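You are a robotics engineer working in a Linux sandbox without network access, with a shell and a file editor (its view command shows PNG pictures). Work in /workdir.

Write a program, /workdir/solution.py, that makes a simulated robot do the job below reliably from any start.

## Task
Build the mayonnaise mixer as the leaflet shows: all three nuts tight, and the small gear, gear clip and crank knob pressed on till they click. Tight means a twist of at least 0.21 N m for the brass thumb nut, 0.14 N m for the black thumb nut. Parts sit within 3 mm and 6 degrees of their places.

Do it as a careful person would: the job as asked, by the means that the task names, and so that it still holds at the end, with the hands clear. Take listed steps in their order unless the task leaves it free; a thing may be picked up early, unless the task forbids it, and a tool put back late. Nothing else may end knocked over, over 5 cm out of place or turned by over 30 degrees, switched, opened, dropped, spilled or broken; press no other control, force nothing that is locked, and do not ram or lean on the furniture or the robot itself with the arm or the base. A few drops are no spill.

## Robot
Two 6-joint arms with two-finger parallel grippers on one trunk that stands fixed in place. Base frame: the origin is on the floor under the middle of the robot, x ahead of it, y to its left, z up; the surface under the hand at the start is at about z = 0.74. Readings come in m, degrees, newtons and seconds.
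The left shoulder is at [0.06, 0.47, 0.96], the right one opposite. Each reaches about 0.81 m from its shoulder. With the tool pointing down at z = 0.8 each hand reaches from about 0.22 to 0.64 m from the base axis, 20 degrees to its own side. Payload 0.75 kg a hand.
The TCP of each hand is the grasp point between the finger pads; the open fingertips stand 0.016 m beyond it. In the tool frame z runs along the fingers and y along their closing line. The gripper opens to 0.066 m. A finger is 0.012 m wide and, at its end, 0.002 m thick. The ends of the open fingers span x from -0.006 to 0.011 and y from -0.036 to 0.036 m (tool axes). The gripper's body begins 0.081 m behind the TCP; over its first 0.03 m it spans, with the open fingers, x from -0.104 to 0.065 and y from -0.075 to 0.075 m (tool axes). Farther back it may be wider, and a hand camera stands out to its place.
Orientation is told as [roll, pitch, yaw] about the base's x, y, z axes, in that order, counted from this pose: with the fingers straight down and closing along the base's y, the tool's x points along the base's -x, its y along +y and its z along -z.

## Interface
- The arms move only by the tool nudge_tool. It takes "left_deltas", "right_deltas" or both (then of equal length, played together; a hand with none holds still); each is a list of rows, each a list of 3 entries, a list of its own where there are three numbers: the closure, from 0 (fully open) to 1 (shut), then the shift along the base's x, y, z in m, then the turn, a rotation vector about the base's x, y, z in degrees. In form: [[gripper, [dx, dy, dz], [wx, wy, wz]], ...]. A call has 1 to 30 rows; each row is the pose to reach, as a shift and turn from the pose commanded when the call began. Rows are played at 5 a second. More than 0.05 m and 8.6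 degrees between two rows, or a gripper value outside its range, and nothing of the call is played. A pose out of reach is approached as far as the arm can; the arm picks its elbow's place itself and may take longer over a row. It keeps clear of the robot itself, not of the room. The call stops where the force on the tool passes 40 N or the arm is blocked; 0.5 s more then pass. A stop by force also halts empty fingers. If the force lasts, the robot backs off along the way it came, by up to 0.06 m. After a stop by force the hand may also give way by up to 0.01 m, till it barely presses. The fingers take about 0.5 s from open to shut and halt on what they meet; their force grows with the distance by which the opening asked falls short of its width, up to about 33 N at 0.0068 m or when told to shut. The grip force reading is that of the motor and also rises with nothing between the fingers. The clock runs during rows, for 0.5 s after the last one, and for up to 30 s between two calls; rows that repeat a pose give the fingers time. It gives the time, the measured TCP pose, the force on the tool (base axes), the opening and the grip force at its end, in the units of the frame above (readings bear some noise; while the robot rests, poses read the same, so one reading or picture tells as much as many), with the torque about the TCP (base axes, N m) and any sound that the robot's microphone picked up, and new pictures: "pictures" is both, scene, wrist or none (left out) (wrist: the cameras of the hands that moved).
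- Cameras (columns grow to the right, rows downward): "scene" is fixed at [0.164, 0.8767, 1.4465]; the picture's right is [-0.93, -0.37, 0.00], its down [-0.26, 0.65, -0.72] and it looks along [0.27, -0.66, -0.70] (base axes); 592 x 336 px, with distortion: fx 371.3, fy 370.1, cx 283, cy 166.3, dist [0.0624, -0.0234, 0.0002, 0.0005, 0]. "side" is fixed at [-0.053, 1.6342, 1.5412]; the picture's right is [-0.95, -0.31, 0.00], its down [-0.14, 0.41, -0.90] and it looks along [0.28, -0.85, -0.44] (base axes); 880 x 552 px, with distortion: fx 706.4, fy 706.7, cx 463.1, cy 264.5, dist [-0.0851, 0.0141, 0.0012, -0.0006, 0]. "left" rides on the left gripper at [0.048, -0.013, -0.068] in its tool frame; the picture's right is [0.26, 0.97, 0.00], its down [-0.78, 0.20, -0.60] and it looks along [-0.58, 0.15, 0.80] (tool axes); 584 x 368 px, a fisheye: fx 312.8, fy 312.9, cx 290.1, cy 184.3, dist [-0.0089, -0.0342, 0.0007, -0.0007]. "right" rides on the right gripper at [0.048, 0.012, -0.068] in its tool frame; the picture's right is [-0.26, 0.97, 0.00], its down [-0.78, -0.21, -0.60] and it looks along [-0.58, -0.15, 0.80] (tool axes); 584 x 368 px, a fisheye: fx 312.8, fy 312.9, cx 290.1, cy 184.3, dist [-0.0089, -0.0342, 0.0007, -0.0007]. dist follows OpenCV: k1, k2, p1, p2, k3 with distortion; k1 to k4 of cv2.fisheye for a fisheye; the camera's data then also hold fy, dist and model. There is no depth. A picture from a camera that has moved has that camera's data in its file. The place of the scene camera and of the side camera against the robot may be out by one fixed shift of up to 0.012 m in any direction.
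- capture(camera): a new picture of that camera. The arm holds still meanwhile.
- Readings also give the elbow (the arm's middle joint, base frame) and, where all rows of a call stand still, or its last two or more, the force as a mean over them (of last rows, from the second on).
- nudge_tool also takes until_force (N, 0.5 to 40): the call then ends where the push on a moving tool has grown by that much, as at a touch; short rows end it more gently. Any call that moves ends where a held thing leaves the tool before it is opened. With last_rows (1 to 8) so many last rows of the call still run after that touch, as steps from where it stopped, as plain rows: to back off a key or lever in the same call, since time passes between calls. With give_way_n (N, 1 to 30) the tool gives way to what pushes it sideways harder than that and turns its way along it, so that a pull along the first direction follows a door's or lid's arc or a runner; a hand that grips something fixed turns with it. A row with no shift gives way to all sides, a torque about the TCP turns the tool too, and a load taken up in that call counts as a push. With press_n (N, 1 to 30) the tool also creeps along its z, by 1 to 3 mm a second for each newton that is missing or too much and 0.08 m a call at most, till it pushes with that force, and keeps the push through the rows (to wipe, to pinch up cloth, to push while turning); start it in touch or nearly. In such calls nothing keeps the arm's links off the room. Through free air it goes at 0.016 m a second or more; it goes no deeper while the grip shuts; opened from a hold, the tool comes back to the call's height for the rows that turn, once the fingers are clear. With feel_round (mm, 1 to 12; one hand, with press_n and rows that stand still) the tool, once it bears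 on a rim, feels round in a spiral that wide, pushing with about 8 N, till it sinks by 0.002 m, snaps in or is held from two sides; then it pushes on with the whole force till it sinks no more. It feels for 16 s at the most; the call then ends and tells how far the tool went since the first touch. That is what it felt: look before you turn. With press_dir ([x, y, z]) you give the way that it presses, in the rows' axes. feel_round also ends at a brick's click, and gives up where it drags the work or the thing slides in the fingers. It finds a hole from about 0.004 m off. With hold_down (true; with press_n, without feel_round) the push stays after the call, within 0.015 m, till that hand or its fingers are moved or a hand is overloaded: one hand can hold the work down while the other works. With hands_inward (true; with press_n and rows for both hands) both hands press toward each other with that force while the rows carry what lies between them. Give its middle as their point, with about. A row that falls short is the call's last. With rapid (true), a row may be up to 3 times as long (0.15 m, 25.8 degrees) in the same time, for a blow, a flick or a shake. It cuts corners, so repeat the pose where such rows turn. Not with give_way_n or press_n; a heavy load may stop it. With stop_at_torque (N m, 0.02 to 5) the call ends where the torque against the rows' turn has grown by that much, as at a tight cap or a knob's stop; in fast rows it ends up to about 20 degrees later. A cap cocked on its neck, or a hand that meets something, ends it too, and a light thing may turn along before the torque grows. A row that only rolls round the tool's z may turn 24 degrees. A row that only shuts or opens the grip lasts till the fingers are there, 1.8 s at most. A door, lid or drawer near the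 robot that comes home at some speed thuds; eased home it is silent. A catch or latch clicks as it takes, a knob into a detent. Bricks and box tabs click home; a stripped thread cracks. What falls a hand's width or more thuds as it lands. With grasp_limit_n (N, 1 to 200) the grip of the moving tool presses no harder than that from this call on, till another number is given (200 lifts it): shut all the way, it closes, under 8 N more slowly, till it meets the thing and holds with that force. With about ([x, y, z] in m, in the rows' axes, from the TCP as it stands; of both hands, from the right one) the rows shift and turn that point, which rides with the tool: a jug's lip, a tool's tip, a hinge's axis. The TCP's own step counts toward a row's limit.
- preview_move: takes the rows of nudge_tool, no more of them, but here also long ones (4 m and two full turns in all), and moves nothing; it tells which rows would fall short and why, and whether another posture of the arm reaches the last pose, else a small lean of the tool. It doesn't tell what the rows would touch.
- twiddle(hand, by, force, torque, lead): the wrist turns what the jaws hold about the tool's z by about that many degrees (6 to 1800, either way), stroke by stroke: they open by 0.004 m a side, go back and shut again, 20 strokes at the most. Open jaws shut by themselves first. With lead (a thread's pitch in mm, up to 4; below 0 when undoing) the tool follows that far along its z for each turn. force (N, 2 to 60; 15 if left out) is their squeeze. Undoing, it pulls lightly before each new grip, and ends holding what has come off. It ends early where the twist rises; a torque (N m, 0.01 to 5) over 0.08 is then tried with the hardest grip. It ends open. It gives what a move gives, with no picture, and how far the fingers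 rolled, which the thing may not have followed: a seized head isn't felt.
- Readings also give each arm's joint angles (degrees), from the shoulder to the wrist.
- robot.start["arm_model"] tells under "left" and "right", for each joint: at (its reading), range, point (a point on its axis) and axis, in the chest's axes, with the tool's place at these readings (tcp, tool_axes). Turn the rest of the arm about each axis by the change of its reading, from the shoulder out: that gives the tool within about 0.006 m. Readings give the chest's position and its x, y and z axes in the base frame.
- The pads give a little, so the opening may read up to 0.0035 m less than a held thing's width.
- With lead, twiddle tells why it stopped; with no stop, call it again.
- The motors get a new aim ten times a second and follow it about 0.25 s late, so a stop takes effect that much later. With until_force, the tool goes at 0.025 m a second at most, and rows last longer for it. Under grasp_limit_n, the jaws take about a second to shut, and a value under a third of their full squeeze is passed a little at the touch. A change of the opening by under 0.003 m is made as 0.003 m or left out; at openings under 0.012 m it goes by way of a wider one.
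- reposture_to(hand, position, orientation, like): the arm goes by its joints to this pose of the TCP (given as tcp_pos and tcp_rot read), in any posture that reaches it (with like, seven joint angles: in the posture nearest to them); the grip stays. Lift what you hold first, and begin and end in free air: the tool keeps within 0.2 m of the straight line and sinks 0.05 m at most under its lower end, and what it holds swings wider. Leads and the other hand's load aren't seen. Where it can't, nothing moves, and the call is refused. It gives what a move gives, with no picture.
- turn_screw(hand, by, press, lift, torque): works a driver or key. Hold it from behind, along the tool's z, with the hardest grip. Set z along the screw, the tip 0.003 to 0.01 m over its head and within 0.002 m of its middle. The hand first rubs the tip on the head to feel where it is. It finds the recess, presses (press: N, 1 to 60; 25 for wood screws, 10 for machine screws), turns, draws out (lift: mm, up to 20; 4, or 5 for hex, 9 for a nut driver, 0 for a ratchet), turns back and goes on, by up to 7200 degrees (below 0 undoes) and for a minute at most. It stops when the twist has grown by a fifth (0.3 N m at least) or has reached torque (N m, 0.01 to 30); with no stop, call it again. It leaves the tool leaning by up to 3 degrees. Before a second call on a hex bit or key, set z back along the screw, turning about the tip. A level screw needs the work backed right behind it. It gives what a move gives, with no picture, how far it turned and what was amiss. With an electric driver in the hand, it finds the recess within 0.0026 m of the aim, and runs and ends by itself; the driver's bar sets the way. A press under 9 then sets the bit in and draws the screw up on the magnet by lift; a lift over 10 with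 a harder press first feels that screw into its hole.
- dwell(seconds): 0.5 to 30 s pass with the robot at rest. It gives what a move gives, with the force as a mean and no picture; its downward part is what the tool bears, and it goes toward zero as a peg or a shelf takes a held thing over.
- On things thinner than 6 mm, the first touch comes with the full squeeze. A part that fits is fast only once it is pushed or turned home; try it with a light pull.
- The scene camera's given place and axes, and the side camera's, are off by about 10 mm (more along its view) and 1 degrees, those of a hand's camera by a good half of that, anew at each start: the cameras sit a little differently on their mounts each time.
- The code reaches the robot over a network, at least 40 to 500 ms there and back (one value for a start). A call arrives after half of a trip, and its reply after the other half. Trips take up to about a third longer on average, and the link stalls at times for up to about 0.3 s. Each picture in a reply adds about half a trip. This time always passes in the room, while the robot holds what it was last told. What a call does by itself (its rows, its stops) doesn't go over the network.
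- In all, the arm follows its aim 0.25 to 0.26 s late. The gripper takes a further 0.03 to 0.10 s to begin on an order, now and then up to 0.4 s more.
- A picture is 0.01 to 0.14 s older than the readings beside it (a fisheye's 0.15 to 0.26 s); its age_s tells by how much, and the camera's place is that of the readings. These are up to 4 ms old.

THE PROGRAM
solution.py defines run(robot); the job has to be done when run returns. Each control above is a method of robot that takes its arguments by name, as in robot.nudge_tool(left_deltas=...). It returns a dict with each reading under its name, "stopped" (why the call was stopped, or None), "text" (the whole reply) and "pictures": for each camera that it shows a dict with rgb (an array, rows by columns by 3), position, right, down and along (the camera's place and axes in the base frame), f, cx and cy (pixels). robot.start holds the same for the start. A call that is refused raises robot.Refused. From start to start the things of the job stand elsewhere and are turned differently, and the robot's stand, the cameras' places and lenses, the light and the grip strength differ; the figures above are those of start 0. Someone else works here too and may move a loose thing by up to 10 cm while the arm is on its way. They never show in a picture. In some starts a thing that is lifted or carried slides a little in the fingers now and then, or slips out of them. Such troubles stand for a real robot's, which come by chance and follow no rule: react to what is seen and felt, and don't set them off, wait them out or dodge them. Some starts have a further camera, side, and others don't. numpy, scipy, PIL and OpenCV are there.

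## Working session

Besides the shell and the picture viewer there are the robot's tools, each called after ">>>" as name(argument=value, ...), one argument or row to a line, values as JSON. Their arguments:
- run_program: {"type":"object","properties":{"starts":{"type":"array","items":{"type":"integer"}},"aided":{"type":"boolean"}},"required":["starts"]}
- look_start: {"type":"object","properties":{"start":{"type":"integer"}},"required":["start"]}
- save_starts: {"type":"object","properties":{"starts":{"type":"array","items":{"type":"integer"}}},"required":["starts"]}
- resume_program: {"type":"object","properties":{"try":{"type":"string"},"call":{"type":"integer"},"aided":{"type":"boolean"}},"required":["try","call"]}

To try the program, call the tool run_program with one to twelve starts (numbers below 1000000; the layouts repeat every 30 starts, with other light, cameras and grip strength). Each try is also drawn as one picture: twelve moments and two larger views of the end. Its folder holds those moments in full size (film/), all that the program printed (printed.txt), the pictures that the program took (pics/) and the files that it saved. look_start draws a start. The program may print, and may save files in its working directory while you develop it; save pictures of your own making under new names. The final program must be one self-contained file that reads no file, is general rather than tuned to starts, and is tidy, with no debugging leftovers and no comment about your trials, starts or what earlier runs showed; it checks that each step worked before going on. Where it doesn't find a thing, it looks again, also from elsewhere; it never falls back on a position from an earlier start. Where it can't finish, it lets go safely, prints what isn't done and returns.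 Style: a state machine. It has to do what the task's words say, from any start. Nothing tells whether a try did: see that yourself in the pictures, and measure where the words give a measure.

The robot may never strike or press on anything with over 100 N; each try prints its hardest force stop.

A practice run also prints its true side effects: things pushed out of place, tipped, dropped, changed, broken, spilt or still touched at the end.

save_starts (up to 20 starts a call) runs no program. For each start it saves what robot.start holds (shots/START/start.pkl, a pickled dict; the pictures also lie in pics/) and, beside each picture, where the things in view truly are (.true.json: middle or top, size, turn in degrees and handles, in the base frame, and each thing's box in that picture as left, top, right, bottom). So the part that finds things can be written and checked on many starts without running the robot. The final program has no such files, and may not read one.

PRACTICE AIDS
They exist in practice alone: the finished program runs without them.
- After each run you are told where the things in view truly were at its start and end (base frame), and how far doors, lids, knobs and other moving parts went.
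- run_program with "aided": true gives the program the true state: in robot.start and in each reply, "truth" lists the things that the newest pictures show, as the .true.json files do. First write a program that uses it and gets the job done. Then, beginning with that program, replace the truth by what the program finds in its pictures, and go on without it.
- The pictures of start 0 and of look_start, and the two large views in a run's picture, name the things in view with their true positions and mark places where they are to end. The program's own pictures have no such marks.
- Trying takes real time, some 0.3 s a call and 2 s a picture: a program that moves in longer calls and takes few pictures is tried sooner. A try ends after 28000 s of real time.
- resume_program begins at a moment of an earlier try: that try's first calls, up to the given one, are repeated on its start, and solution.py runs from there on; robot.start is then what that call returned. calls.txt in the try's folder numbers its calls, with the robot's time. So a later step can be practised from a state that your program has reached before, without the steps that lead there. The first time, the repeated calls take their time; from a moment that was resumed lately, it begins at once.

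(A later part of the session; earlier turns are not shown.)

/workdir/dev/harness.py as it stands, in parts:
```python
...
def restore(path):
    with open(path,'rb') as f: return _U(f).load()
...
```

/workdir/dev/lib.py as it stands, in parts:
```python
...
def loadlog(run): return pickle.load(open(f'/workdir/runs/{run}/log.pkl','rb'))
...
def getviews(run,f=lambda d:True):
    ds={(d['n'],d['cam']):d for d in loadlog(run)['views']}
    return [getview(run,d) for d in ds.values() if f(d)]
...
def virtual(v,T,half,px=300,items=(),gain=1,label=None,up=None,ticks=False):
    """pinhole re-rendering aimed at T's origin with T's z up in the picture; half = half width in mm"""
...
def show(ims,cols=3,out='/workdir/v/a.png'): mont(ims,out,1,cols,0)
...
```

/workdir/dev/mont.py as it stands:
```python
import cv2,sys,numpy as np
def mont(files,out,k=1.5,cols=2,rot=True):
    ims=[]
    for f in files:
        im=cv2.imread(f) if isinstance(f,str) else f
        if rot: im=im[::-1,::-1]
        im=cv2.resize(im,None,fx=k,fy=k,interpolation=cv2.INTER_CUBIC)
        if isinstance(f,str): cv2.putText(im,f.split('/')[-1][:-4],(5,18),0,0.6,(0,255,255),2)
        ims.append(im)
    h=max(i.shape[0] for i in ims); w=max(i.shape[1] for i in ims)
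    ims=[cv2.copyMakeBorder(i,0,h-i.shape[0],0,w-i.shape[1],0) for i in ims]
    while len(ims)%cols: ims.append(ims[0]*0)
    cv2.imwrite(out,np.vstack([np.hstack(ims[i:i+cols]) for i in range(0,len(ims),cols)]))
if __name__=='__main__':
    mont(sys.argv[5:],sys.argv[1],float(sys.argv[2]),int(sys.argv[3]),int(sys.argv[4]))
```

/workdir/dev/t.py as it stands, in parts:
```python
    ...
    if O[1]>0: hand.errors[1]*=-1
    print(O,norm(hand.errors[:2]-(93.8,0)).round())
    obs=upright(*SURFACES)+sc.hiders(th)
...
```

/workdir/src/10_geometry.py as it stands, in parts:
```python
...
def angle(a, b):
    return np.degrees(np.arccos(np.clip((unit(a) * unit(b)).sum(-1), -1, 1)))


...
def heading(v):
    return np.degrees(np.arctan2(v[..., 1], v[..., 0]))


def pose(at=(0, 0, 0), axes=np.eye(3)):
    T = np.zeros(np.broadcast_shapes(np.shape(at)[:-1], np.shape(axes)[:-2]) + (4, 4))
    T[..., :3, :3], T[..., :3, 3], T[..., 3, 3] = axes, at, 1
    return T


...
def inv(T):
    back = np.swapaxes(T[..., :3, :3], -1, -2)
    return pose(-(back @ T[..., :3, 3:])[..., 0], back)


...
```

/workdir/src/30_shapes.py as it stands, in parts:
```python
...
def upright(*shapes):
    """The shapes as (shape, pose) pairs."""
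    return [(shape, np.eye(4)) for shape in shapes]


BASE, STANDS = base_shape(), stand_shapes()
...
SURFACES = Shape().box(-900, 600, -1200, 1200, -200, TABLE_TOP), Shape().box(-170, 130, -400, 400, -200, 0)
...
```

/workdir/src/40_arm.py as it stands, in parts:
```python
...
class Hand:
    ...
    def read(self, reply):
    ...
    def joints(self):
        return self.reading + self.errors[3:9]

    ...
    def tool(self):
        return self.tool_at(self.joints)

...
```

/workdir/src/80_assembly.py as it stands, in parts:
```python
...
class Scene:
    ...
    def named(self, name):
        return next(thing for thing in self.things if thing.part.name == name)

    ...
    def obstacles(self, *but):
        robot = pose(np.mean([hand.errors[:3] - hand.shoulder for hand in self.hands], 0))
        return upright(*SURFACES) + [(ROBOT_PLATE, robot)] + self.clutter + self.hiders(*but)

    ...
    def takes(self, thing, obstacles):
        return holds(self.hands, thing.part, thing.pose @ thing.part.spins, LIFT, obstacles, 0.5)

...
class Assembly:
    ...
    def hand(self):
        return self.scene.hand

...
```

```bash
cd /workdir; export OMP_NUM_THREADS=1 OPENBLAS_NUM_THREADS=1; sed -i 's/norm(hand.errors\[:2\]-(93.8,0)).round()/round(norm(hand.errors[:2]-(93.8,0)))/' dev/t.py; python3 dev/t.py; cat >> dev/lib.py <<'E'
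def ck(run,state,name,k=0):
    ls=[l for l in open(f'/workdir/runs/{run}/log.txt') if f'STATE {state} {name}' in l]
    job=restore(f'/workdir/runs/{run}/ck/{ls[k][1:].split()[0]}.pkl')[0]; job.n=int(ls[k][1:].split()[0]); return job
E
cat > dev/t2.py <<'E'
exec(open('/workdir/dev/lib.py').read())
run='024_start61'; job=ck(run,'turn_nut','black nut',2); hand=job.hand; G=job.grip.pose; goal=job.goal
for c in loadlog(run)['calls']:
    if 500<c['n']<513 or 602<c['n']<615 or 636<c['n']<653:
        hand.read(c['rep']); T=hand.tool@inv(G); rows=c['kw']['right_deltas']
        print(c['n'],round(c['rep']['t'],1),len(rows),round(rows[0][0],2),np.round(np.array(rows[-1][1])*1000,1),'off',(T[:3,3]-goal[:3,3]).round(1),round(heading((inv(goal)@T)[:3,0])),'F',c['rep']['right_contact_force'],'q',hand.joints.round().astype(int),round(hand.opening,1))
E
python3 dev/t2.py
```

```text
(465, 48) 653
   32 {-84: 15, -76: 25, -68: 35, -60: 40, -52: 40, -44: 110, -36: 100, -28: 70, 28: 30, 36: 40, 44: 50, 52: 40, 60: 35, 68: 35, 76: 35, 84: 10}
   38 {-84: 15, -76: 25, -68: 35, -60: 40, -52: 35, -44: 100, -36: 90, -28: 60, 28: 25, 36: 35, 44: 50, 52: 35, 60: 35, 68: 35, 76: 35, 84: 10}
   45 {-84: 15, -76: 25, -68: 30, -60: 35, -52: 35, -44: 95, -36: 80, -28: 40, 28: 15, 36: 30, 44: 45, 52: 35, 60: 30, 68: 30, 76: 35, 84: 10}
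   55 {-84: 10, -76: 20, -68: 25, -60: 30, -52: 25, -44: 80, -36: 50, 36: 20, 44: 35, 52: 25, 60: 25, 68: 25, 76: 30, 84: 10}
(465, -2) 684
   32 {-84: 5, -76: 20, -68: 30, -60: 30, -52: 35, -44: 85, -36: 60, 36: 25, 44: 35, 52: 30, 60: 30, 68: 30, 76: 30, 84: 5}
   38 {-84: 5, -76: 20, -68: 30, -60: 25, -52: 30, -44: 75, -36: 50, 36: 20, 44: 30, 52: 30, 60: 25, 68: 30, 76: 30, 84: 5}
   45 {-84: 5, -76: 20, -68: 25, -60: 25, -52: 25, -44: 65, -36: 30, 36: 10, 44: 25, 52: 25, 60: 25, 68: 25, 76: 30, 84: 5}
   55 {-84: 5, -76: 10, -68: 20, -60: 15, -52: 20, -44: 45, 44: 15, 52: 15, 60: 15, 68: 20, 76: 20, 84: 5}
(515, -52) 690
   32 {-76: 10, -68: 25, -60: 25, -52: 35, -44: 75, -36: 55, 36: 20, 44: 30, 52: 25, 60: 20, 68: 25, 76: 20}
   38 {-76: 10, -68: 20, -60: 25, -52: 30, -44: 65, -36: 35, 36: 15, 44: 30, 52: 20, 60: 20, 68: 20, 76: 20}
   45 {-76: 10, -68: 20, -60: 20, -52: 25, -44: 55, -36: 5, 44: 25, 52: 15, 60: 15, 68: 20, 76: 20}
   55 {-76: 5, -68: 15, -60: 15, -52: 15, -44: 35, 44: 10, 52: 10, 60: 10, 68: 15, 76: 15}
(515, -2) 721
   32 {-76: 5, -68: 15, -60: 20, -52: 60, -44: 40, 44: 10, 52: 15, 60: 15, 68: 15, 76: 15}
   38 {-76: 5, -68: 15, -60: 15, -52: 55, -44: 20, 44: 5, 52: 10, 60: 10, 68: 15, 76: 15}
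   45 {-76: 5, -68: 10, -60: 10, -52: 45, 52: 5, 60: 5, 68: 10, 76: 15}
   55 {-68: 5, -52: 10, 68: 5, 76: 5}
(565, -2) 760
   32 {-60: 5}
   38 {}
   45 {}
   55 {}
(533, -27) 719
   32 {-76: 5, -68: 15, -60: 20, -52: 65, -44: 40, 44: 15, 52: 10, 60: 10, 68: 15, 76: 15}
   38 {-76: 5, -68: 15, -60: 20, -52: 55, -44: 25, 44: 10, 52: 10, 60: 10, 68: 15, 76: 15}
   45 {-68: 10, -60: 15, -52: 45, 52: 5, 60: 5, 68: 10, 76: 10}
   55 {-60: 5, -52: 15, 76: 5}
(483, -27) 681
   32 {-84: 5, -76: 20, -68: 30, -60: 35, -52: 35, -44: 85, -36: 65, 36: 25, 44: 40, 52: 30, 60: 30, 68: 30, 76: 30, 84: 5}
   38 {-84: 5, -76: 20, -68: 30, -60: 30, -52: 30, -44: 80, -36: 55, 36: 20, 44: 35, 52: 25, 60: 25, 68: 30, 76: 30, 84: 5}
   45 {-84: 5, -76: 15, -68: 25, -60: 25, -52: 30, -44: 70, -36: 40, 36: 10, 44: 30, 52: 25, 60: 20, 68: 25, 76: 25, 84: 5}
   55 {-76: 10, -68: 20, -60: 20, -52: 20, -44: 50, 44: 20, 52: 15, 60: 15, 68: 20, 76: 20}
501 1139.8 1 0.38 [0. 0. 0.] off [-2.3  1.1  0. ] -40 F [-8.3, -8.9, -1.3] q [ 45  53  42 -34  53  52] 40.4
502 1141.4 5 0.38 [ 6.7 -7.5  3.6] off [ 1.4 -3.6  1.2] 25 F [-13.1, -6.8, -0.2] q [ 29  54  41  34  54 -53] 40.4
503 1142.4 2 0.38 [-5.5  9.1  0. ] off [-2.7  5.   2.6] 25 F [-14.6, -7.9, -0.2] q [ 29  55  39  34  56 -53] 40.4
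504 1143.6 3 0.38 [ 4.8 -9.4 13. ] off [ 0.8  0.2 -1. ] 25 F [17.3, 10.5, -0.5] q [ 29  55  39  34  55 -54] 40.4
505 1144.5 1 1.0 [0. 0. 0.] off [ 0.1  0.2 -1.1] 25 F [15.8, 10.3, -0.2] q [ 29  55  40  34  55 -54] 25.6
506 1146.9 9 1.0 [ -6.2   8.3 -18. ] off [ 0.6 -0.9 -0.7] -40 F [-8.8, -10.9, 0.1] q [ 44  53  42 -33  53  52] 25.5
507 1147.9 1 0.38 [0. 0. 0.] off [-0.4  0.4  0.1] -40 F [-6.2, -5.7, 1.0] q [ 44  54  42 -34  53  53] 40.5
508 1149.5 5 0.38 [ 6.7 -7.5  3.6] off [ 2.1 -3.2 -1.5] 24 F [-14.8, -7.0, 0.2] q [ 29  54  41  34  54 -53] 40.5
509 1150.5 2 0.38 [-6.2  8.7  0. ] off [-3.2  4.9  0.4] 26 F [-14.9, -8.3, -0.3] q [ 29  55  39  34  56 -54] 40.5
510 1151.5 2 0.38 [ 5.3 -9.9 15.2] off [-0.6 -0.9 -1.3] 25 F [17.1, 8.8, -1.6] q [ 29  54  41  34  55 -54] 40.5
511 1152.4 1 1.0 [0. 0. 0.] off [-0.6 -1.2 -1.3] 25 F [18.8, 9.8, -0.4] q [ 29  54  41  34  54 -54] 25.6
512 1154.8 9 1.0 [ -5.7   9.4 -17.6] off [-0.5 -0.7 -1.2] -40 F [-15.2, -16.1, 0.2] q [ 44  54  41 -33  54  52] 25.6
603 1283.8 1 0.38 [0. 0. 0.] off [ 0.3  1.8 -3.2] -40 F [5.0, 3.6, 1.8] q [ 45  54  41 -34  53  53] 40.5
604 1285.4 5 0.38 [ 6.7 -7.5  3.6] off [ 1.6 -1.  -3.3] 25 F [-14.1, -7.2, 0.5] q [ 29  55  40  33  54 -53] 40.2
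605 1286.2 1 0.38 [-1.5  0.8  0.3] off [-0.4  1.6 -2.7] 25 F [-14.5, -6.9, -0.3] q [ 29  55  39  34  55 -53] 40.2
606 1286.9 1 0.38 [ 0.4 -1.3 -0.6] off [ 0.5  1.4 -2.4] 25 F [1.3, 0.8, 1.5] q [ 29  55  39  34  55 -53] 40.2
607 1287.9 1 1.0 [0. 0. 0.] off [ 2.9 -0.4 -2.9] 25 F [10.0, 4.2, 3.5] q [ 29  55  39  34  55 -53] 25.3
608 1290.3 9 1.0 [-7.3  7.2 -5. ] off [ 5.9 -5.1 -2.3] -41 F [-2.9, -8.5, -0.4] q [ 44  53  43 -34  51  54] 25.2
609 1291.2 1 0.38 [0. 0. 0.] off [-2.9  1.2 -4.2] -40 F [-12.0, -12.8, 0.4] q [ 45  53  43 -34  52  54] 40.4
610 1292.8 5 0.38 [ 6.7 -7.5  3.6] off [-1.  -1.1 -5.8] 25 F [-12.7, -7.3, 1.0] q [ 29  54  42  34  53 -54] 40.2
611 1293.6 1 0.38 [-0.8 -0.4 -6.7] off [-0.7  0.5 -6.8] 25 F [2.4, 0.7, 2.5] q [ 29  54  42  35  53 -55] 40.2
612 1294.4 1 0.38 [ 2.9  0.9 29.7] off [ 0.4  0.9 -2.3] 25 F [0.2, 0.6, -3.6] q [ 29  54  41  34  54 -54] 40.2
613 1295.3 1 1.0 [0. 0. 0.] off [ 2.9 -1.3 -1. ] 25 F [14.8, 6.2, 1.2] q [ 29  54  41  34  54 -54] 25.6
614 1297.7 9 1.0 [ -7.6   7.2 -26.3] off [ 6.2 -5.7 -0.9] -41 F [-9.1, -11.8, 0.9] q [ 44  53  42 -34  52  53] 25.6
637 1332.4 1 0.38 [0. 0. 0.] off [ 0.9 -1.9 -6.7] -41 F [-11.3, -13.6, -0.2] q [ 44  54  42 -34  53  54] 40.4
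638 1334.2 5 0.38 [ 6.7 -7.5  3.6] off [-1.   0.1 -5.4] 25 F [-14.6, -7.4, -0.4] q [ 29  54  41  35  54 -54] 40.2
639 1335.2 1 1.0 [0. 0. 0.] off [ 3.8 -3.8 -4.6] 25 F [6.8, 2.7, 3.2] q [ 28  55  41  35  54 -55] 25.3
640 1338.3 9 1.0 [-5.7  7.4 -4.3] off [ 7.3 -9.1 -4.5] -41 F [-10.9, -12.8, 0.1] q [ 43  54  42 -34  53  53] 25.3
641 1339.3 1 0.38 [0. 0. 0.] off [ 3.2 -2.2 -4.1] -40 F [-2.5, -5.1, 2.0] q [ 44  54  42 -34  53  53] 40.8
642 1340.9 5 0.38 [ 6.7 -7.5  3.6] off [ 1.5 -1.6 -9.6] 25 F [-13.8, -7.3, 0.1] q [ 29  55  41  34  53 -54] 40.4
643 1341.7 1 0.38 [-0.9  1.6 25.1] off [2.1 3.1 9.1] 26 F [-9.3, -5.4, -1.7] q [ 29  55  38  34  55 -54] 40.4
644 1343.2 5 0.38 [ -2.9  -2.5 -37.3] off [ -2.1  -0.3 -15.3] 25 F [2.2, 2.1, 2.4] q [ 29  56  40  34  55 -54] 40.4
645 1344.2 1 1.0 [0. 0. 0.] off [  3.5  -4.4 -15.6] 24 F [3.1, 1.2, 1.2] q [ 28  56  40  35  54 -54] 23.6
646 1348.2 9 1.0 [-4.1  8.6  8.2] off [  6.7 -11.5 -15.5] -41 F [-7.1, -11.2, -3.9] q [ 43  54  43 -34  52  53] 23.6
647 1349.2 1 0.38 [0. 0. 0.] off [  1.4  -4.7 -13.2] -41 F [-9.2, -10.8, -1.5] q [ 44  54  43 -34  53  54] 40.6
648 1350.7 5 0.38 [ 6.7 -7.5  3.6] off [ 1.1 -0.8 -7.5] 25 F [-12.6, -7.4, 0.3] q [ 29  55  41  34  54 -54] 40.5
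649 1351.6 1 0.38 [-1.   0.6  0.3] off [-1.5  1.5 -8.1] 26 F [-10.9, -5.8, 0.8] q [ 29  55  40  35  54 -54] 40.5
650 1352.4 1 0.38 [ 1.9 -1.1 -0.7] off [-0.1  1.  -8.3] 25 F [2.7, 1.5, 1.3] q [ 29  55  40  35  54 -54] 40.5
651 1353.3 1 1.0 [0. 0. 0.] off [ 4.4 -2.9 -8. ] 24 F [3.6, 1.3, 1.4] q [ 28  55  40  34  54 -54] 25.0
652 1355.8 9 1.0 [-7.8  7.2 -1.8] off [  9.6 -12.9  -7.5] -41 F [-4.4, -11.1, 0.1] q [ 43  54  43 -34  51  54] 24.9
```

```bash
cd /workdir; f(){ sed 's/cpu[0-9]*//' | cut -c1-150; }; echo 59; sed -n '/STATE look_at_part lemon dripper/,$p' runs/024_start59/log.txt | head -48 | f; echo 62; sed -n '/STATE look_at_part brass nut/,$p' runs/024_start62/log.txt | grep -v "STATE \(recover\|choose\|plan\|make\)" | head -48 | f
```

```text
59
[643 1488s ] STATE look_at_part lemon dripper
[646 1499s ] spot lemon dripper 0.78 459 [ 2.12 -0.67 -0.77] 0.24 -0.79
[646 1499s ] STATE plan_move lemon dripper
[646 1499s ] plan left 4.29 least 1.0 1.0 lean 44 [ 0.  0. 42.] 43.8
[646 1499s ] STATE take_part lemon dripper
[647 1503s ] last look 0.77 227 [-0.55  0.16 -1.12  0.26  0.3  -0.  ]
[650 1507s ] gripped 28.2 29.8 [ 0.    0.62  1.25 -0.02  0.11  0.05] 28.1
[651 1509s ] in hand 0.7 164 28.2 [ 0.46 -0.02  0.09  0.03 -0.29  0.06]
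[651 1509s ] STATE carry_part lemon dripper
[653 1515s ] in hand 0.67 157 27.9 [-0.46 -0.07 -0.85 -0.21  0.13 -0.36]
[653 1515s ] parent 0.85 100 [-1.23 -0.21 -1.21 -0.06 -0.06  0.15]
[653 1515s ] STATE fit_part lemon dripper
[655 1518s ] aimed [ 0.42  0.45 14.15 -0.52 -0.3  -0.01]
[656 1519s ] entering 0 -3.17 [-0.04  0.47]
[657 1520s ] entering 2 -7.99 [-0.53  1.12]
[657 1520s ] STATE seat_part lemon dripper
[658 1522s ] seating 3 [ 0.39  0.31  3.01 -1.07 -0.81 -0.17]
[659 1523s ] seating 6 [ 0.28  0.17  3.29 -1.56 -1.2  -0.32]
[660 1528s ] seating 9 [ 0.14  0.61  3.75 -1.86 -1.47 -0.23]
[661 1534s ] SETBACK the lemon dripper does not go home
[661 1534s ] STATE recover lemon dripper
[663 1536s ] STATE carry_part lemon dripper
[665 1539s ] in hand 0.68 151 27.9 [ 0.02 -0.05  0.15  0.17  0.8   0.29]
[665 1539s ] parent 0.85 114 [-1.12 -0.2  -1.2  -0.12  0.11  0.13]
[665 1539s ] STATE fit_part lemon dripper
[669 1543s ] aimed [-0.83  1.55 11.41 -0.35 -0.16  0.11]
[670 1544s ] entering 0 -1.16 [ 0.92 -0.67]
[671 1545s ] entering 2 -6.66 [0.2  1.61]
[671 1545s ] STATE seat_part lemon dripper
[672 1546s ] seating 3 [ 0.21  1.73  3.11 -0.33 -0.15 -0.4 ]
[673 1548s ] seating 6 [ 0.22  1.4   3.28 -0.55 -0.05 -0.65]
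[674 1553s ] seating 9 [ 0.83  0.62  3.27 -0.68  0.03 -0.85]
[675 1559s ] SETBACK the lemon dripper does not go home
[675 1559s ] STATE recover lemon dripper
[677 1561s ] STATE carry_part lemon dripper
[679 1563s ] in hand 0.74 149 27.9 [0.09 0.01 0.01 0.07 0.48 0.12]
[679 1563s ] parent 0.84 114 [-1.16  0.27 -0.53  0.11  0.14  0.05]
[679 1563s ] STATE fit_part lemon dripper
[680 1565s ] aimed [-0.3   0.48 14.25 -0.35  0.09 -0.17]
[681 1566s ] entering 0 -4.74 [2.   0.67]
[681 1566s ] STATE seat_part lemon dripper
[682 1567s ] seating 3 [ 2.42 -0.35  4.02 -1.18 -0.63  0.16]
[683 1569s ] seating 6 [ 2.04 -0.17  4.22 -1.38 -0.36  0.39]
[684 1574s ] seating 9 [ 1.48  0.25  4.64 -1.59 -0.38  0.3 ]
[685 1580s ] SETBACK the lemon dripper does not go home
[685 1580s ] STATE recover lemon dripper
[687 1582s ] STATE carry_part lemon dripper
[689 1585s ] in hand 0.77 145 27.9 [ 0.    0.03 -0.07 -0.04  0.27 -0.06]
62
[126 353s ] STATE look_at_part brass nut
[128 360s ] spot brass nut 0.61 366 [ 2.93  0.19 -1.34] 1.64 -1.57
[128 360s ] spot clip 0.81 331 [ 1.68  0.96 -1.16] 0.85 -1.28
[128 360s ] plan right 3.44 least 1.14 1.35 lean -36 [ 0.   0.  10.5] 43.4
[128 360s ] STATE take_part brass nut
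[129 368s ] last look 0.69 197 [-0.76  0.03 -0.43  0.04 -0.29  0.  ]
[133 373s ] gripped 28.5 29.4 [ 0.54  0.02  0.38  0.   -0.03  0.03] 32.6
[134 375s ] SETBACK the right hand did not get through (stopped in row 7 (right hand): the held thing left the tool; the commanded pose is now the mea
[136 378s ] STATE search_part brass nut
[140 387s ] claim brass nut 0.41 [-37.28  18.07 122.9 ] True
[140 387s ] claim brass nut 0.37 [-169.58  -89.02   -0.49] False
[140 387s ] STATE look_at_part brass nut
[142 396s ] spot brass nut 0.48 344 [ 8.54  5.6  -4.02] 163.37 0.0
[142 396s ] SETBACK there is no way to take the brass nut
[142 396s ] STATE look_at_part brass nut
[144 401s ] spot brass nut 0.5 376 [-0.12  3.77 -1.24] 179.5 0.0
[144 401s ] SETBACK there is no way to take the brass nut
[144 401s ] STATE look_at_part brass nut
[146 407s ] spot brass nut 0.52 343 [-0.17 -2.37 -0.84] 170.81 0.0
[146 407s ] SETBACK there is no way to take the brass nut
[146 407s ] STATE look_at_part brass nut
[148 412s ] spot brass nut 0.7 380 [ 1.16 -0.61  2.42] 179.39 0.0
[148 412s ] SETBACK there is no way to take the brass nut
[148 412s ] STATE look_at_part brass nut
[150 418s ] spot brass nut 0.78 384 [ 0.32 -0.74  0.34] 179.36 0.0
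[150 418s ] SETBACK there is no way to take the brass nut
[150 418s ] STATE give_up brass nut
[150 418s ] SKIPPED brass nut
[150 418s ] STATE look_at_part brass nut
[152 426s ] spot brass nut 0.01 393 [-8.03  2.86 -5.3 ] 91.85 1.42
[152 426s ] SETBACK the brass nut is not where it was
[152 426s ] STATE search_part brass nut
[156 435s ] claim brass nut 0.72 [-110.41 -364.99    4.31] True
[156 435s ] STATE look_at_part brass nut
[158 441s ] spot brass nut 0.56 358 [0.19 0.24 2.17] 0.91 -3.09
[158 441s ] spot large gear 0.6 763 [-0.63 -0.07  0.13] 0.59 -0.3
[158 441s ] plan right 2.6 least 1.17 1.22 lean -10 [ 0.   0.  10.5] 43.4
[158 441s ] STATE take_part brass nut
[159 445s ] last look 0.63 182 [ 0.01  0.33 -2.43  0.23 -0.93  0.  ]
[164 451s ] gripped 28.9 29.4 [-0.38 -0.83 -0.38  0.03 -0.3  -0.21] 32.8
[165 453s ] in hand 0.5 146 28.9 [ 0.37  0.2  -1.4  -0.97  0.23  0.31]
[165 453s ] STATE carry_part brass nut
[166 455s ] SETBACK the right arm did not get through (stopped in row 5 (right hand): the held thing left the tool; the commanded pose is now the meas
[167 456s ] STATE search_part brass nut
[171 465s ] claim brass nut 0.78 [-173.17  -92.25    9.44] True
[171 465s ] claim brass nut 0.55 [ -81.84 -305.84   12.18] False
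[171 465s ] STATE look_at_part brass nut
[173 478s ] spot brass nut 0.56 337 [ 3.11 -1.28 -2.21] 2.94 -2.63
```

```bash
cd /workdir; export OMP_NUM_THREADS=1 OPENBLAS_NUM_THREADS=1; cat > dev/t.py <<'E'
exec(open('/workdir/dev/lib.py').read())
ims=[]
for run,name,k in [('024_start51','small gear',0),('024_start54','middle gear',0),('024_start62','brass nut',0),('024_start54','black nut',0)]:
    job=ck(run,'make_room',name,k); th=job.thing; sc=job.scene; print(run,name,th.middle,angle(th.pose[:3,2],Z),[ (c[1][:3,3],heading(c[1][:3,0])) for c in sc.clutter])
    for label,obs in [('all',sc.obstacles()),('noclutter',[o for o in sc.obstacles() if not any(o[0] is c[0] for c in sc.clutter)]),('nodeck',sc.obstacles(sc.named('deck'))),('surf',upright(*SURFACES))]:
        h=min(sc.takes(th,obs),key=lambda h:h.cost); print('  ',label,round(h.cost,1),h.hand.name,h.grip.lean)
    for v in getviews(run,lambda d:job.n-2<d['n']<=job.n): ims.append(virtual(v,pose(th.middle),70,380,[(th.part.shape,th.pose)],label=run[-2:]+name))
show(ims,4)
E
python3 dev/t.py
```

```text
024_start51 small gear [149.22  41.51  -4.39] 0.0 [(array([222.  ,  -7.36, -10.42]), np.float64(-7.049180381168769)), (array([0., 0., 0.]), np.float64(0.0))]
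   all inf left 0
   noclutter inf left 0
   nodeck inf left 0
   surf 1.5 right -28
024_start54 middle gear [ 75.54 -69.7   24.91] 0.0 [(array([164.39, -72.69,  -7.89]), np.float64(1.879540278536227)), (array([0., 0., 0.]), np.float64(0.0))]
   all inf left 0
   noclutter inf left 0
   nodeck inf left 0
   surf 2.3 right -44
024_start62 brass nut [-28.74  23.67 118.88] 163.36537697600102 [(array([206.53,  56.16,  -9.25]), np.float64(-11.603623271112225)), (array([0., 0., 0.]), np.float64(0.0))]
   all inf left 0
   noclutter inf left 0
   nodeck 3.8 right 108
   surf 2.9 right -84
024_start54 black nut [151.52 -29.53  -2.67] 0.0 [(array([164.39, -72.69,  -7.89]), np.float64(1.879540278536227)), (array([0., 0., 0.]), np.float64(0.0))]
   all inf left 0
   noclutter inf left 0
   nodeck inf left 0
   surf inf left 0
```

View /workdir/v/a.png

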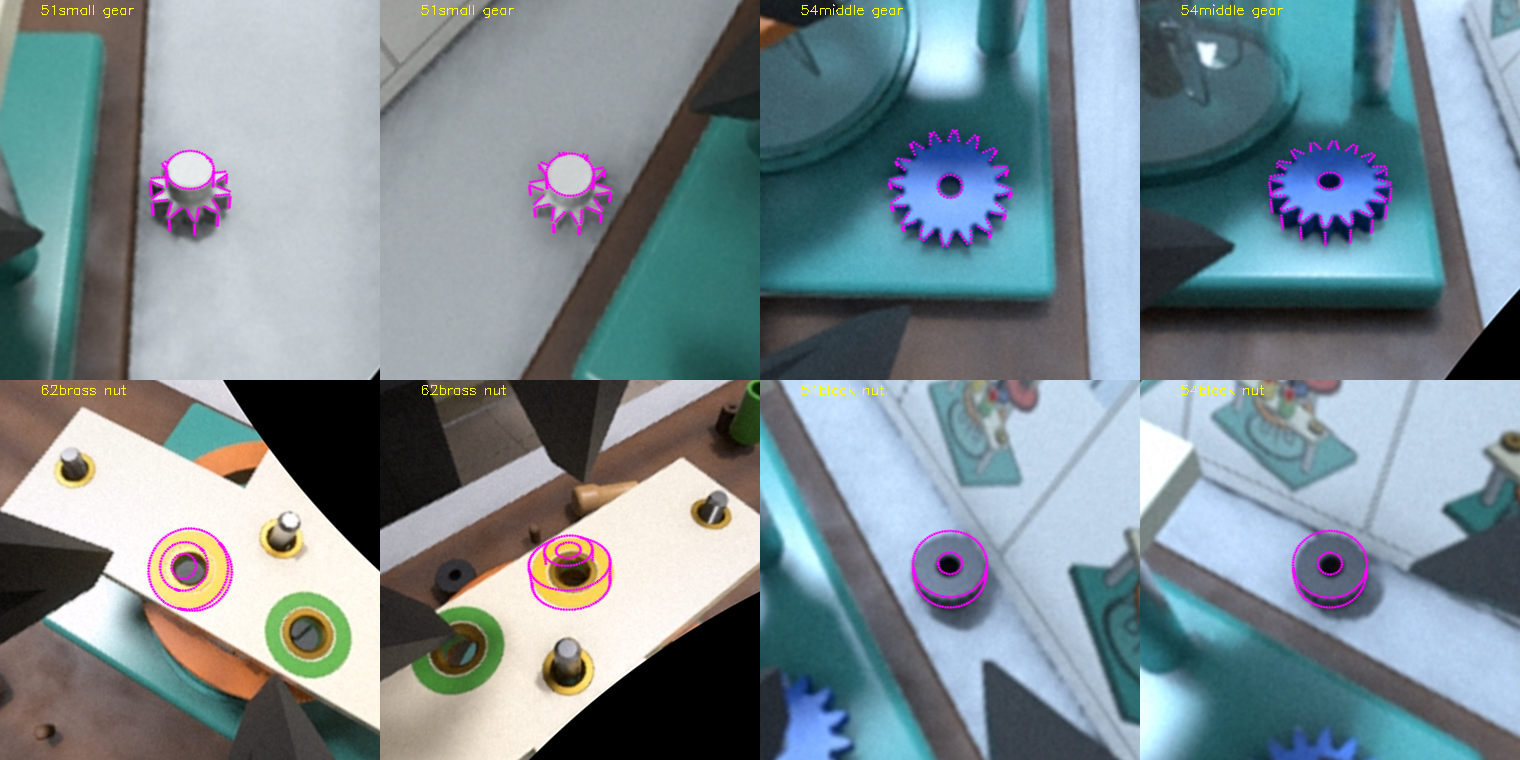

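```bash
cd /workdir; cat > dev/stats.py <<'E'
import sys,glob,re,numpy as np,collections
np.set_printoptions(precision=1,suppress=True,linewidth=220)
D=collections.defaultdict(lambda:collections.defaultdict(list))
def vec(l,k=0): return np.array(re.findall(r'\[([-\d. e]+)\]',l.split(']',1)[1])[k].split(),float)
for f in sorted(sum([glob.glob(f'/workdir/runs/{a}*/log.txt') for a in sys.argv[1:]],[])):
    name=None; last=None
    for l in open(f):
        if ']' not in l or not l.startswith('['): continue
        w=l.split(']',1)[1].split()
        if not w: continue
        if w[0]=='STATE':
            if last is not None: D['seat'][name].append(last); last=None
            name=' '.join(w[2:])
        elif w[0]=='seating': last=vec(l)[2]
        elif w[0]=='CHECK':
            o=vec(l); D['checkz'][name].append(o[2]); D['checkxy'][name].append(np.hypot(*o[:2])); m=re.search(r'CHECK [a-z ]+([\d.]+) \d+ \[.*?\] ([\d.]+)',l); D['score'][name].append(float(m[1])*10); D['tilt'][name].append(float(m[2]))
        elif w[0]=='parent': D['parentz'][name].append(vec(l)[2])
        elif w[0]=='press' and 'snap' in l: D['click'][name].append(float(w[1]))
for k in D:
    print(k)
    for n,v in D[k].items(): print('  ',n[:12].ljust(12),np.sort(v) if k in('seat','click') else np.percentile(v,[0,10,50,90,100]))
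E
python3 dev/stats.py 024; grep -h "STATE press_top" runs/024*/log.txt
```

```text
parentz
   jar          [-1.  -0.8  0.1  0.8  1. ]
   beater       [-1.4 -1.1 -0.7 -0.4 -0.3]
   collar       [-1.4 -1.1 -0.6  0.3  0.7]
   deck         [-1.4 -1.1 -0.3  1.6  2.6]
   brass nut    [-2.  -1.9 -0.4  0.7  1.6]
   small gear   [-1.7 -0.2  0.1  0.5  0.7]
   middle gear  [-0.9 -0.5  0.1  0.6  0.9]
   clip         [-1.5 -0.8  0.2  0.8  0.9]
   large gear   [-1.3 -0.8 -0.   0.3  0.6]
   black nut    [-0.9 -0.6  0.2  0.7  1.2]
   knob         [-1.6 -0.9 -0.2  0.1  0.6]
   oil dripper  [-1.5 -0.7  0.4  1.1  1.2]
   lemon drippe [-1.4 -1.3 -0.3  0.6  0.9]
   needle       [-3.  -2.1 -1.   0.   0. ]
seat
   jar          [-0.   0.1  0.3  0.4  0.4  0.5  0.6  0.6  0.8  0.8  1.2  1.3]
   beater       [0.5 0.7 1.  1.  1.  1.3 1.4 1.4 1.6 1.8 2.3 3.1]
   collar       [-0.4 -0.3  0.   0.3  0.7  0.8  1.   1.1  1.1  1.2  1.4  1.7]
   deck         [-2.4 -1.   0.4  0.6  0.6  1.1  1.1  1.3  1.3  1.4  1.9  5. ]
   small gear   [0.3 0.6 0.7 0.9 1.  1.  1.3 1.7 1.8 2.  2.8]
   middle gear  [0.2 0.4 0.6 0.7 1.  1.1 1.1 1.2 1.4 1.5 1.5]
   clip         [0.7 0.7 0.9 1.  1.  1.2 1.3 1.4 1.5 1.8 1.9 2.7]
   large gear   [-1.1 -0.2 -0.1  0.2  0.4  0.5  0.6  0.6  0.7  1.1  1.4 20.3]
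   knob         [-0.3  0.2  0.4  0.5  0.6  0.8  0.9  1.1  1.5  1.5  1.6  1.8]
   oil dripper  [-1.6 -1.2 -0.6 -0.3 -0.2  0.1  0.2  0.4  0.5  0.5  0.6  1.2]
   lemon drippe [-0.8 -0.6 -0.4 -0.3 -0.3 -0.3 -0.3 -0.2 -0.   0.1  0.7  3.3  3.8  4.6  5.1]
   needle       [-0.3  0.6  0.6  0.7  1.   1.1  1.2  1.2  1.3  1.3  1.4  1.4  1.4  1.4  1.5  1.6  1.7  1.7  1.8  1.8  1.9  1.9  2.3  2.4]
checkz
   jar          [-2.4 -1.8 -1.5 -1.4 -0.9]
   beater       [-0.1  0.3  0.6  0.9  1.5]
   collar       [-0.5 -0.4 -0.2 -0.   0.3]
   deck         [-0.9  0.   0.5  1.2  1.4]
   brass nut    [-3.5 -2.7 -0.7  5.4  6.3]
   small gear   [-0.9 -0.9 -0.5 -0.2  0.1]
   middle gear  [-0.1  0.1  0.5  0.7  1. ]
   clip         [-2.8 -2.7 -1.5 -1.   0.6]
   large gear   [-0.9 -0.8 -0.7 -0.3 -0.2]
   black nut    [-2.4 -1.4  5.7  7.   8.8]
   knob         [-4.3 -2.9 -2.3 -1.2 -0.1]
   oil dripper  [-3.5 -3.2 -2.3 -1.9 -1.7]
   lemon drippe [-3.  -2.7 -2.3 -1.7 -1.5]
   needle       [-1.5 -0.4  0.5  1.2  1.2]
checkxy
   jar          [0.3 0.6 1.2 1.8 2.9]
   beater       [0.8 1.2 1.6 2.6 2.8]
   collar       [0.5 0.8 1.8 2.9 3.4]
   deck         [0.1 0.2 0.8 1.7 1.9]
   brass nut    [0.2 0.3 0.9 1.5 1.8]
   small gear   [0.2 0.3 0.7 1.3 1.5]
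   middle gear  [0.3 0.4 0.6 0.8 1.2]
   clip         [0.5 0.6 1.1 1.4 2.3]
   large gear   [0.3 0.4 0.7 1.1 3.3]
   black nut    [0.1 0.2 0.5 1.3 5.1]
   knob         [0.4 0.5 1.2 2.1 4.3]
   oil dripper  [0.6 0.8 1.3 2.1 2.2]
   lemon drippe [0.5 0.7 1.6 2.7 2.7]
   needle       [0.3 1.  1.7 2.8 3.8]
score
   jar          [5.1 5.2 5.8 6.  6. ]
   beater       [4.8 5.2 5.6 6.5 6.6]
   collar       [8.8 8.9 9.2 9.5 9.5]
   deck         [4.9 7.1 8.2 8.9 9.3]
   brass nut    [5.8 6.5 7.  7.5 7.8]
   small gear   [4.6 5.  5.8 6.2 6.2]
   middle gear  [6.6 6.8 7.4 8.  8.2]
   clip         [4.9 6.1 7.2 7.8 7.8]
   large gear   [3.5 5.4 6.1 6.9 7. ]
   black nut    [1.4 6.4 7.1 7.5 7.7]
   knob         [5.8 5.8 6.3 6.8 7.2]
   oil dripper  [7.7 7.9 8.5 8.8 8.8]
   lemon drippe [7.8 8.  8.3 8.5 8.5]
   needle       [4.8 5.1 5.9 6.3 6.8]
tilt
   jar          [0.3 0.4 0.6 0.7 0.8]
   beater       [0.1 0.1 0.2 0.4 0.4]
   collar       [0.  0.1 0.1 0.2 0.2]
   deck         [0.1 0.1 0.2 0.3 0.3]
   brass nut    [0.2 0.4 1.4 2.3 2.9]
   small gear   [0.1 0.2 0.6 1.  1. ]
   middle gear  [0.2 0.3 0.4 0.5 0.8]
   clip         [0.1 0.2 0.5 1.  1. ]
   large gear   [0.1 0.1 0.2 0.4 7.7]
   black nut    [0.9 1.1 1.9 2.6 6. ]
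   knob         [0.1 0.2 0.3 1.3 4.5]
   oil dripper  [0.1 0.4 0.6 0.8 1. ]
   lemon drippe [0.1 0.3 0.6 1.  1.1]
   needle       [2.3 3.  3.8 4.8 5.5]
click
   small gear   [13. 17. 17. 17. 17. 21. 21. 21. 21. 21. 25.]
   clip         [13. 13. 17. 17. 21. 24. 25. 25. 25. 25. 29. 29.]
   knob         [ 9.  9. 13. 13. 17. 17. 18. 21. 21. 21. 21. 24.]
[781 1809s cpu124] STATE press_top knob
[431 998s cpu113] STATE press_top clip
[626 1437s cpu124] STATE press_top knob
```

```bash
cd /workdir; f(){ sed 's/cpu[0-9]*//' | cut -c1-130; }; for x in "60 large.gear.does.not.go 9" "58 black.nut.does.not.go 8" "87 beater.does.not.go 8" "67 black.nut.does.not.go 8" "67 large.gear.is.not.in 12" "67 missed.the.knob 6"; do set -- $x; echo == $x; grep -B$3 -m1 -A0 "SETBACK.*$2" runs/024_start$1/log.txt | f; done; echo; grep -E -B1 -A5 "SETBACK the needle is not" runs/024_start51/log.txt | f | head -40
```

```text
== 60 large.gear.does.not.go 9
[541 1332s ] in hand 0.75 264 22.6 [-0.08  0.01  0.24  0.05  0.12  0.06]
[541 1332s ] parent 0.8 62 [-0.97 -0.34 -0.28 -0.23  0.09 -0.36]
[541 1332s ] STATE fit_part large gear
[542 1333s ] aimed [ 0.56  0.25 36.37  0.7  -0.07  0.15]
[543 1335s ] entering 0 -5.64 [ 0.96 -0.43]
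[543 1335s ] STATE seat_part large gear
[544 1338s ] seating 3 [ 2.45 -3.08 20.26 -0.48 -0.93  0.29]
[545 1339s ] seating 6 [ 1.63 -2.3  20.57 -0.08 -0.91  0.45]
[546 1345s ] seating 9 [ 1.6  -2.07 20.27  0.2  -0.67  0.92]
[547 1351s ] SETBACK the large gear does not go home
== 58 black.nut.does.not.go 8
[411 1037s ] in hand 0.46 123 25.2 [ 1.43  0.14  3.53  0.76  1.75 -0.24]
[411 1037s ] parent 0.0 0 [0. 0. 0. 0. 0. 0.]
[411 1037s ] STATE fit_part black nut
[414 1040s ] aimed [-0.17 -0.15 13.3  -0.28 -0.07  0.11]
[415 1041s ] entering 0 -0.81 [0.2  0.57]
[416 1042s ] entering 2 -0.71 [0.11 0.48]
[417 1048s ] entering 3.5 -0.79 [0.15 0.59]
[418 1054s ] entering 5 -0.78 [0.26 0.51]
[419 1059s ] SETBACK the black nut does not go on
== 87 beater.does.not.go 8
[74 226s ] in hand 0.54 453 12.5 [-1.59  0.03  3.37  0.03  3.44 -0.15]
[74 226s ] parent 0.57 237 [-0.69 -0.01 -0.62 -0.29 -0.6  -0.  ]
[74 226s ] STATE fit_part beater
[76 228s ] aimed [-0.43 -0.11 22.03  0.03  0.3  -0.04]
[77 230s ] entering 0 0.87 [ 3.25 -2.45]
[78 231s ] entering 2 0.55 [1.04 0.16]
[79 237s ] entering 3.5 0.13 [0.61 0.14]
[80 242s ] entering 5 -0.31 [-0.66  0.2 ]
[81 248s ] SETBACK the beater does not go on
== 67 black.nut.does.not.go 8
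[608 1389s ] in hand 0.53 149 25.2 [ 1.3  -0.09 -3.82 -1.32 -4.54  2.79]
[608 1389s ] parent 0.72 56 [ 0.12  1.67 -0.87  0.05  0.09 -0.28]
[608 1389s ] STATE fit_part black nut
[612 1393s ] aimed [ 0.07  0.06 11.65 -0.    0.23  0.05]
[613 1395s ] entering 0 -0.59 [ 0.58 -0.03]
[614 1396s ] entering 2 -0.8 [0.13 0.36]
[615 1402s ] entering 3.5 -0.86 [ 0.88 -0.16]
[616 1407s ] entering 5 -0.76 [ 0.28 -0.21]
[617 1413s ] SETBACK the black nut does not go on
== 67 large.gear.is.not.in 12
[555 1247s ] STATE carry_part large gear
[557 1255s ] in hand 0.69 275 22.5 [ 0.02  0.05  0.06 -0.12  0.1  -0.01]
[557 1255s ] parent 0.52 30 [ 0.38 -1.42 -0.88 -0.17 -0.06  0.02]
[557 1255s ] STATE fit_part large gear
[560 1258s ] aimed [-0.36  0.38 35.87 -0.82  1.02 -0.  ]
[561 1259s ] entering 0 -8.35 [ 0.34 -0.27]
[561 1259s ] STATE seat_part large gear
[562 1262s ] seating 3 [ 0.62  0.49  0.43 -1.42  1.32 -0.06]
[565 1265s ] STATE check_part large gear
[567 1272s ] mixer 0.85 464 [ 0.05 -1.59  0.21  0.13 -0.18  0.17]
[567 1272s ] crank 0.38 -0.48 -0.06
[567 1272s ] CHECK large gear 0.35 725 [-0.46 -3.24 -0.84] 7.65 TRUE [ 96   2 129] z [118 141] tilt 0
[567 1272s ] SETBACK the large gear is not in its place
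== 67 missed.the.knob 6
[642 1480s ] spot knob 0.61 425 [-2.16  0.91 -0.16] 84.57 -0.03
[642 1480s ] STATE plan_move knob
[642 1480s ] plan left 9.1 least 2.78 2.88 lean 76 [ 0.  0. 42.] 37
[642 1480s ] STATE take_part knob
[643 1484s ] last look 0.6 213 [ 1.7   0.47 -1.55  1.2  -0.08  0.41]
[650 1496s ] gripped 30.6 23 [ 2.58  5.08  0.19  0.51 -1.03  0.35] 33.1
[650 1496s ] SETBACK the fingers missed the knob

[579 1473s ] spot needle 0.25 408 [-3.52 -0.25 -0.64] 81.28 -1.88
[579 1473s ] SETBACK the needle is not where it was
[579 1473s ] STATE recover needle
[579 1473s ] STATE choose_part needle
[579 1473s ] STATE search_part needle
[583 1484s ] claim needle 0.43 [-100.81  316.82   11.07] True
[583 1484s ] claim needle 0.37 [-118.59  308.3     8.14] False
--
[609 1552s ] spot needle 0.0 396 [0.91 0.22 1.  ] 10.0 1.01
[609 1552s ] SETBACK the needle is not where it was
[609 1552s ] STATE recover needle
[609 1552s ] STATE choose_part needle
[609 1552s ] STATE search_part needle
[613 1562s ] claim needle 0.35 [123.13 371.96   8.41] True
[613 1562s ] claim needle 0.34 [132.18  65.09  38.77] False
--
[616 1585s ] spot needle 0.13 418 [ 8.37 -2.3  -0.29] 72.8 -8.85
[616 1585s ] SETBACK the needle is not where it was
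[616 1585s ] STATE recover needle
[616 1585s ] STATE choose_part needle
[616 1585s ] STATE search_part needle
[644 1667s ] claim needle 0.76 [-120.75  304.48    8.27] True
[644 1667s ] claim needle 0.24 [-136.81  275.47   51.71] False
```

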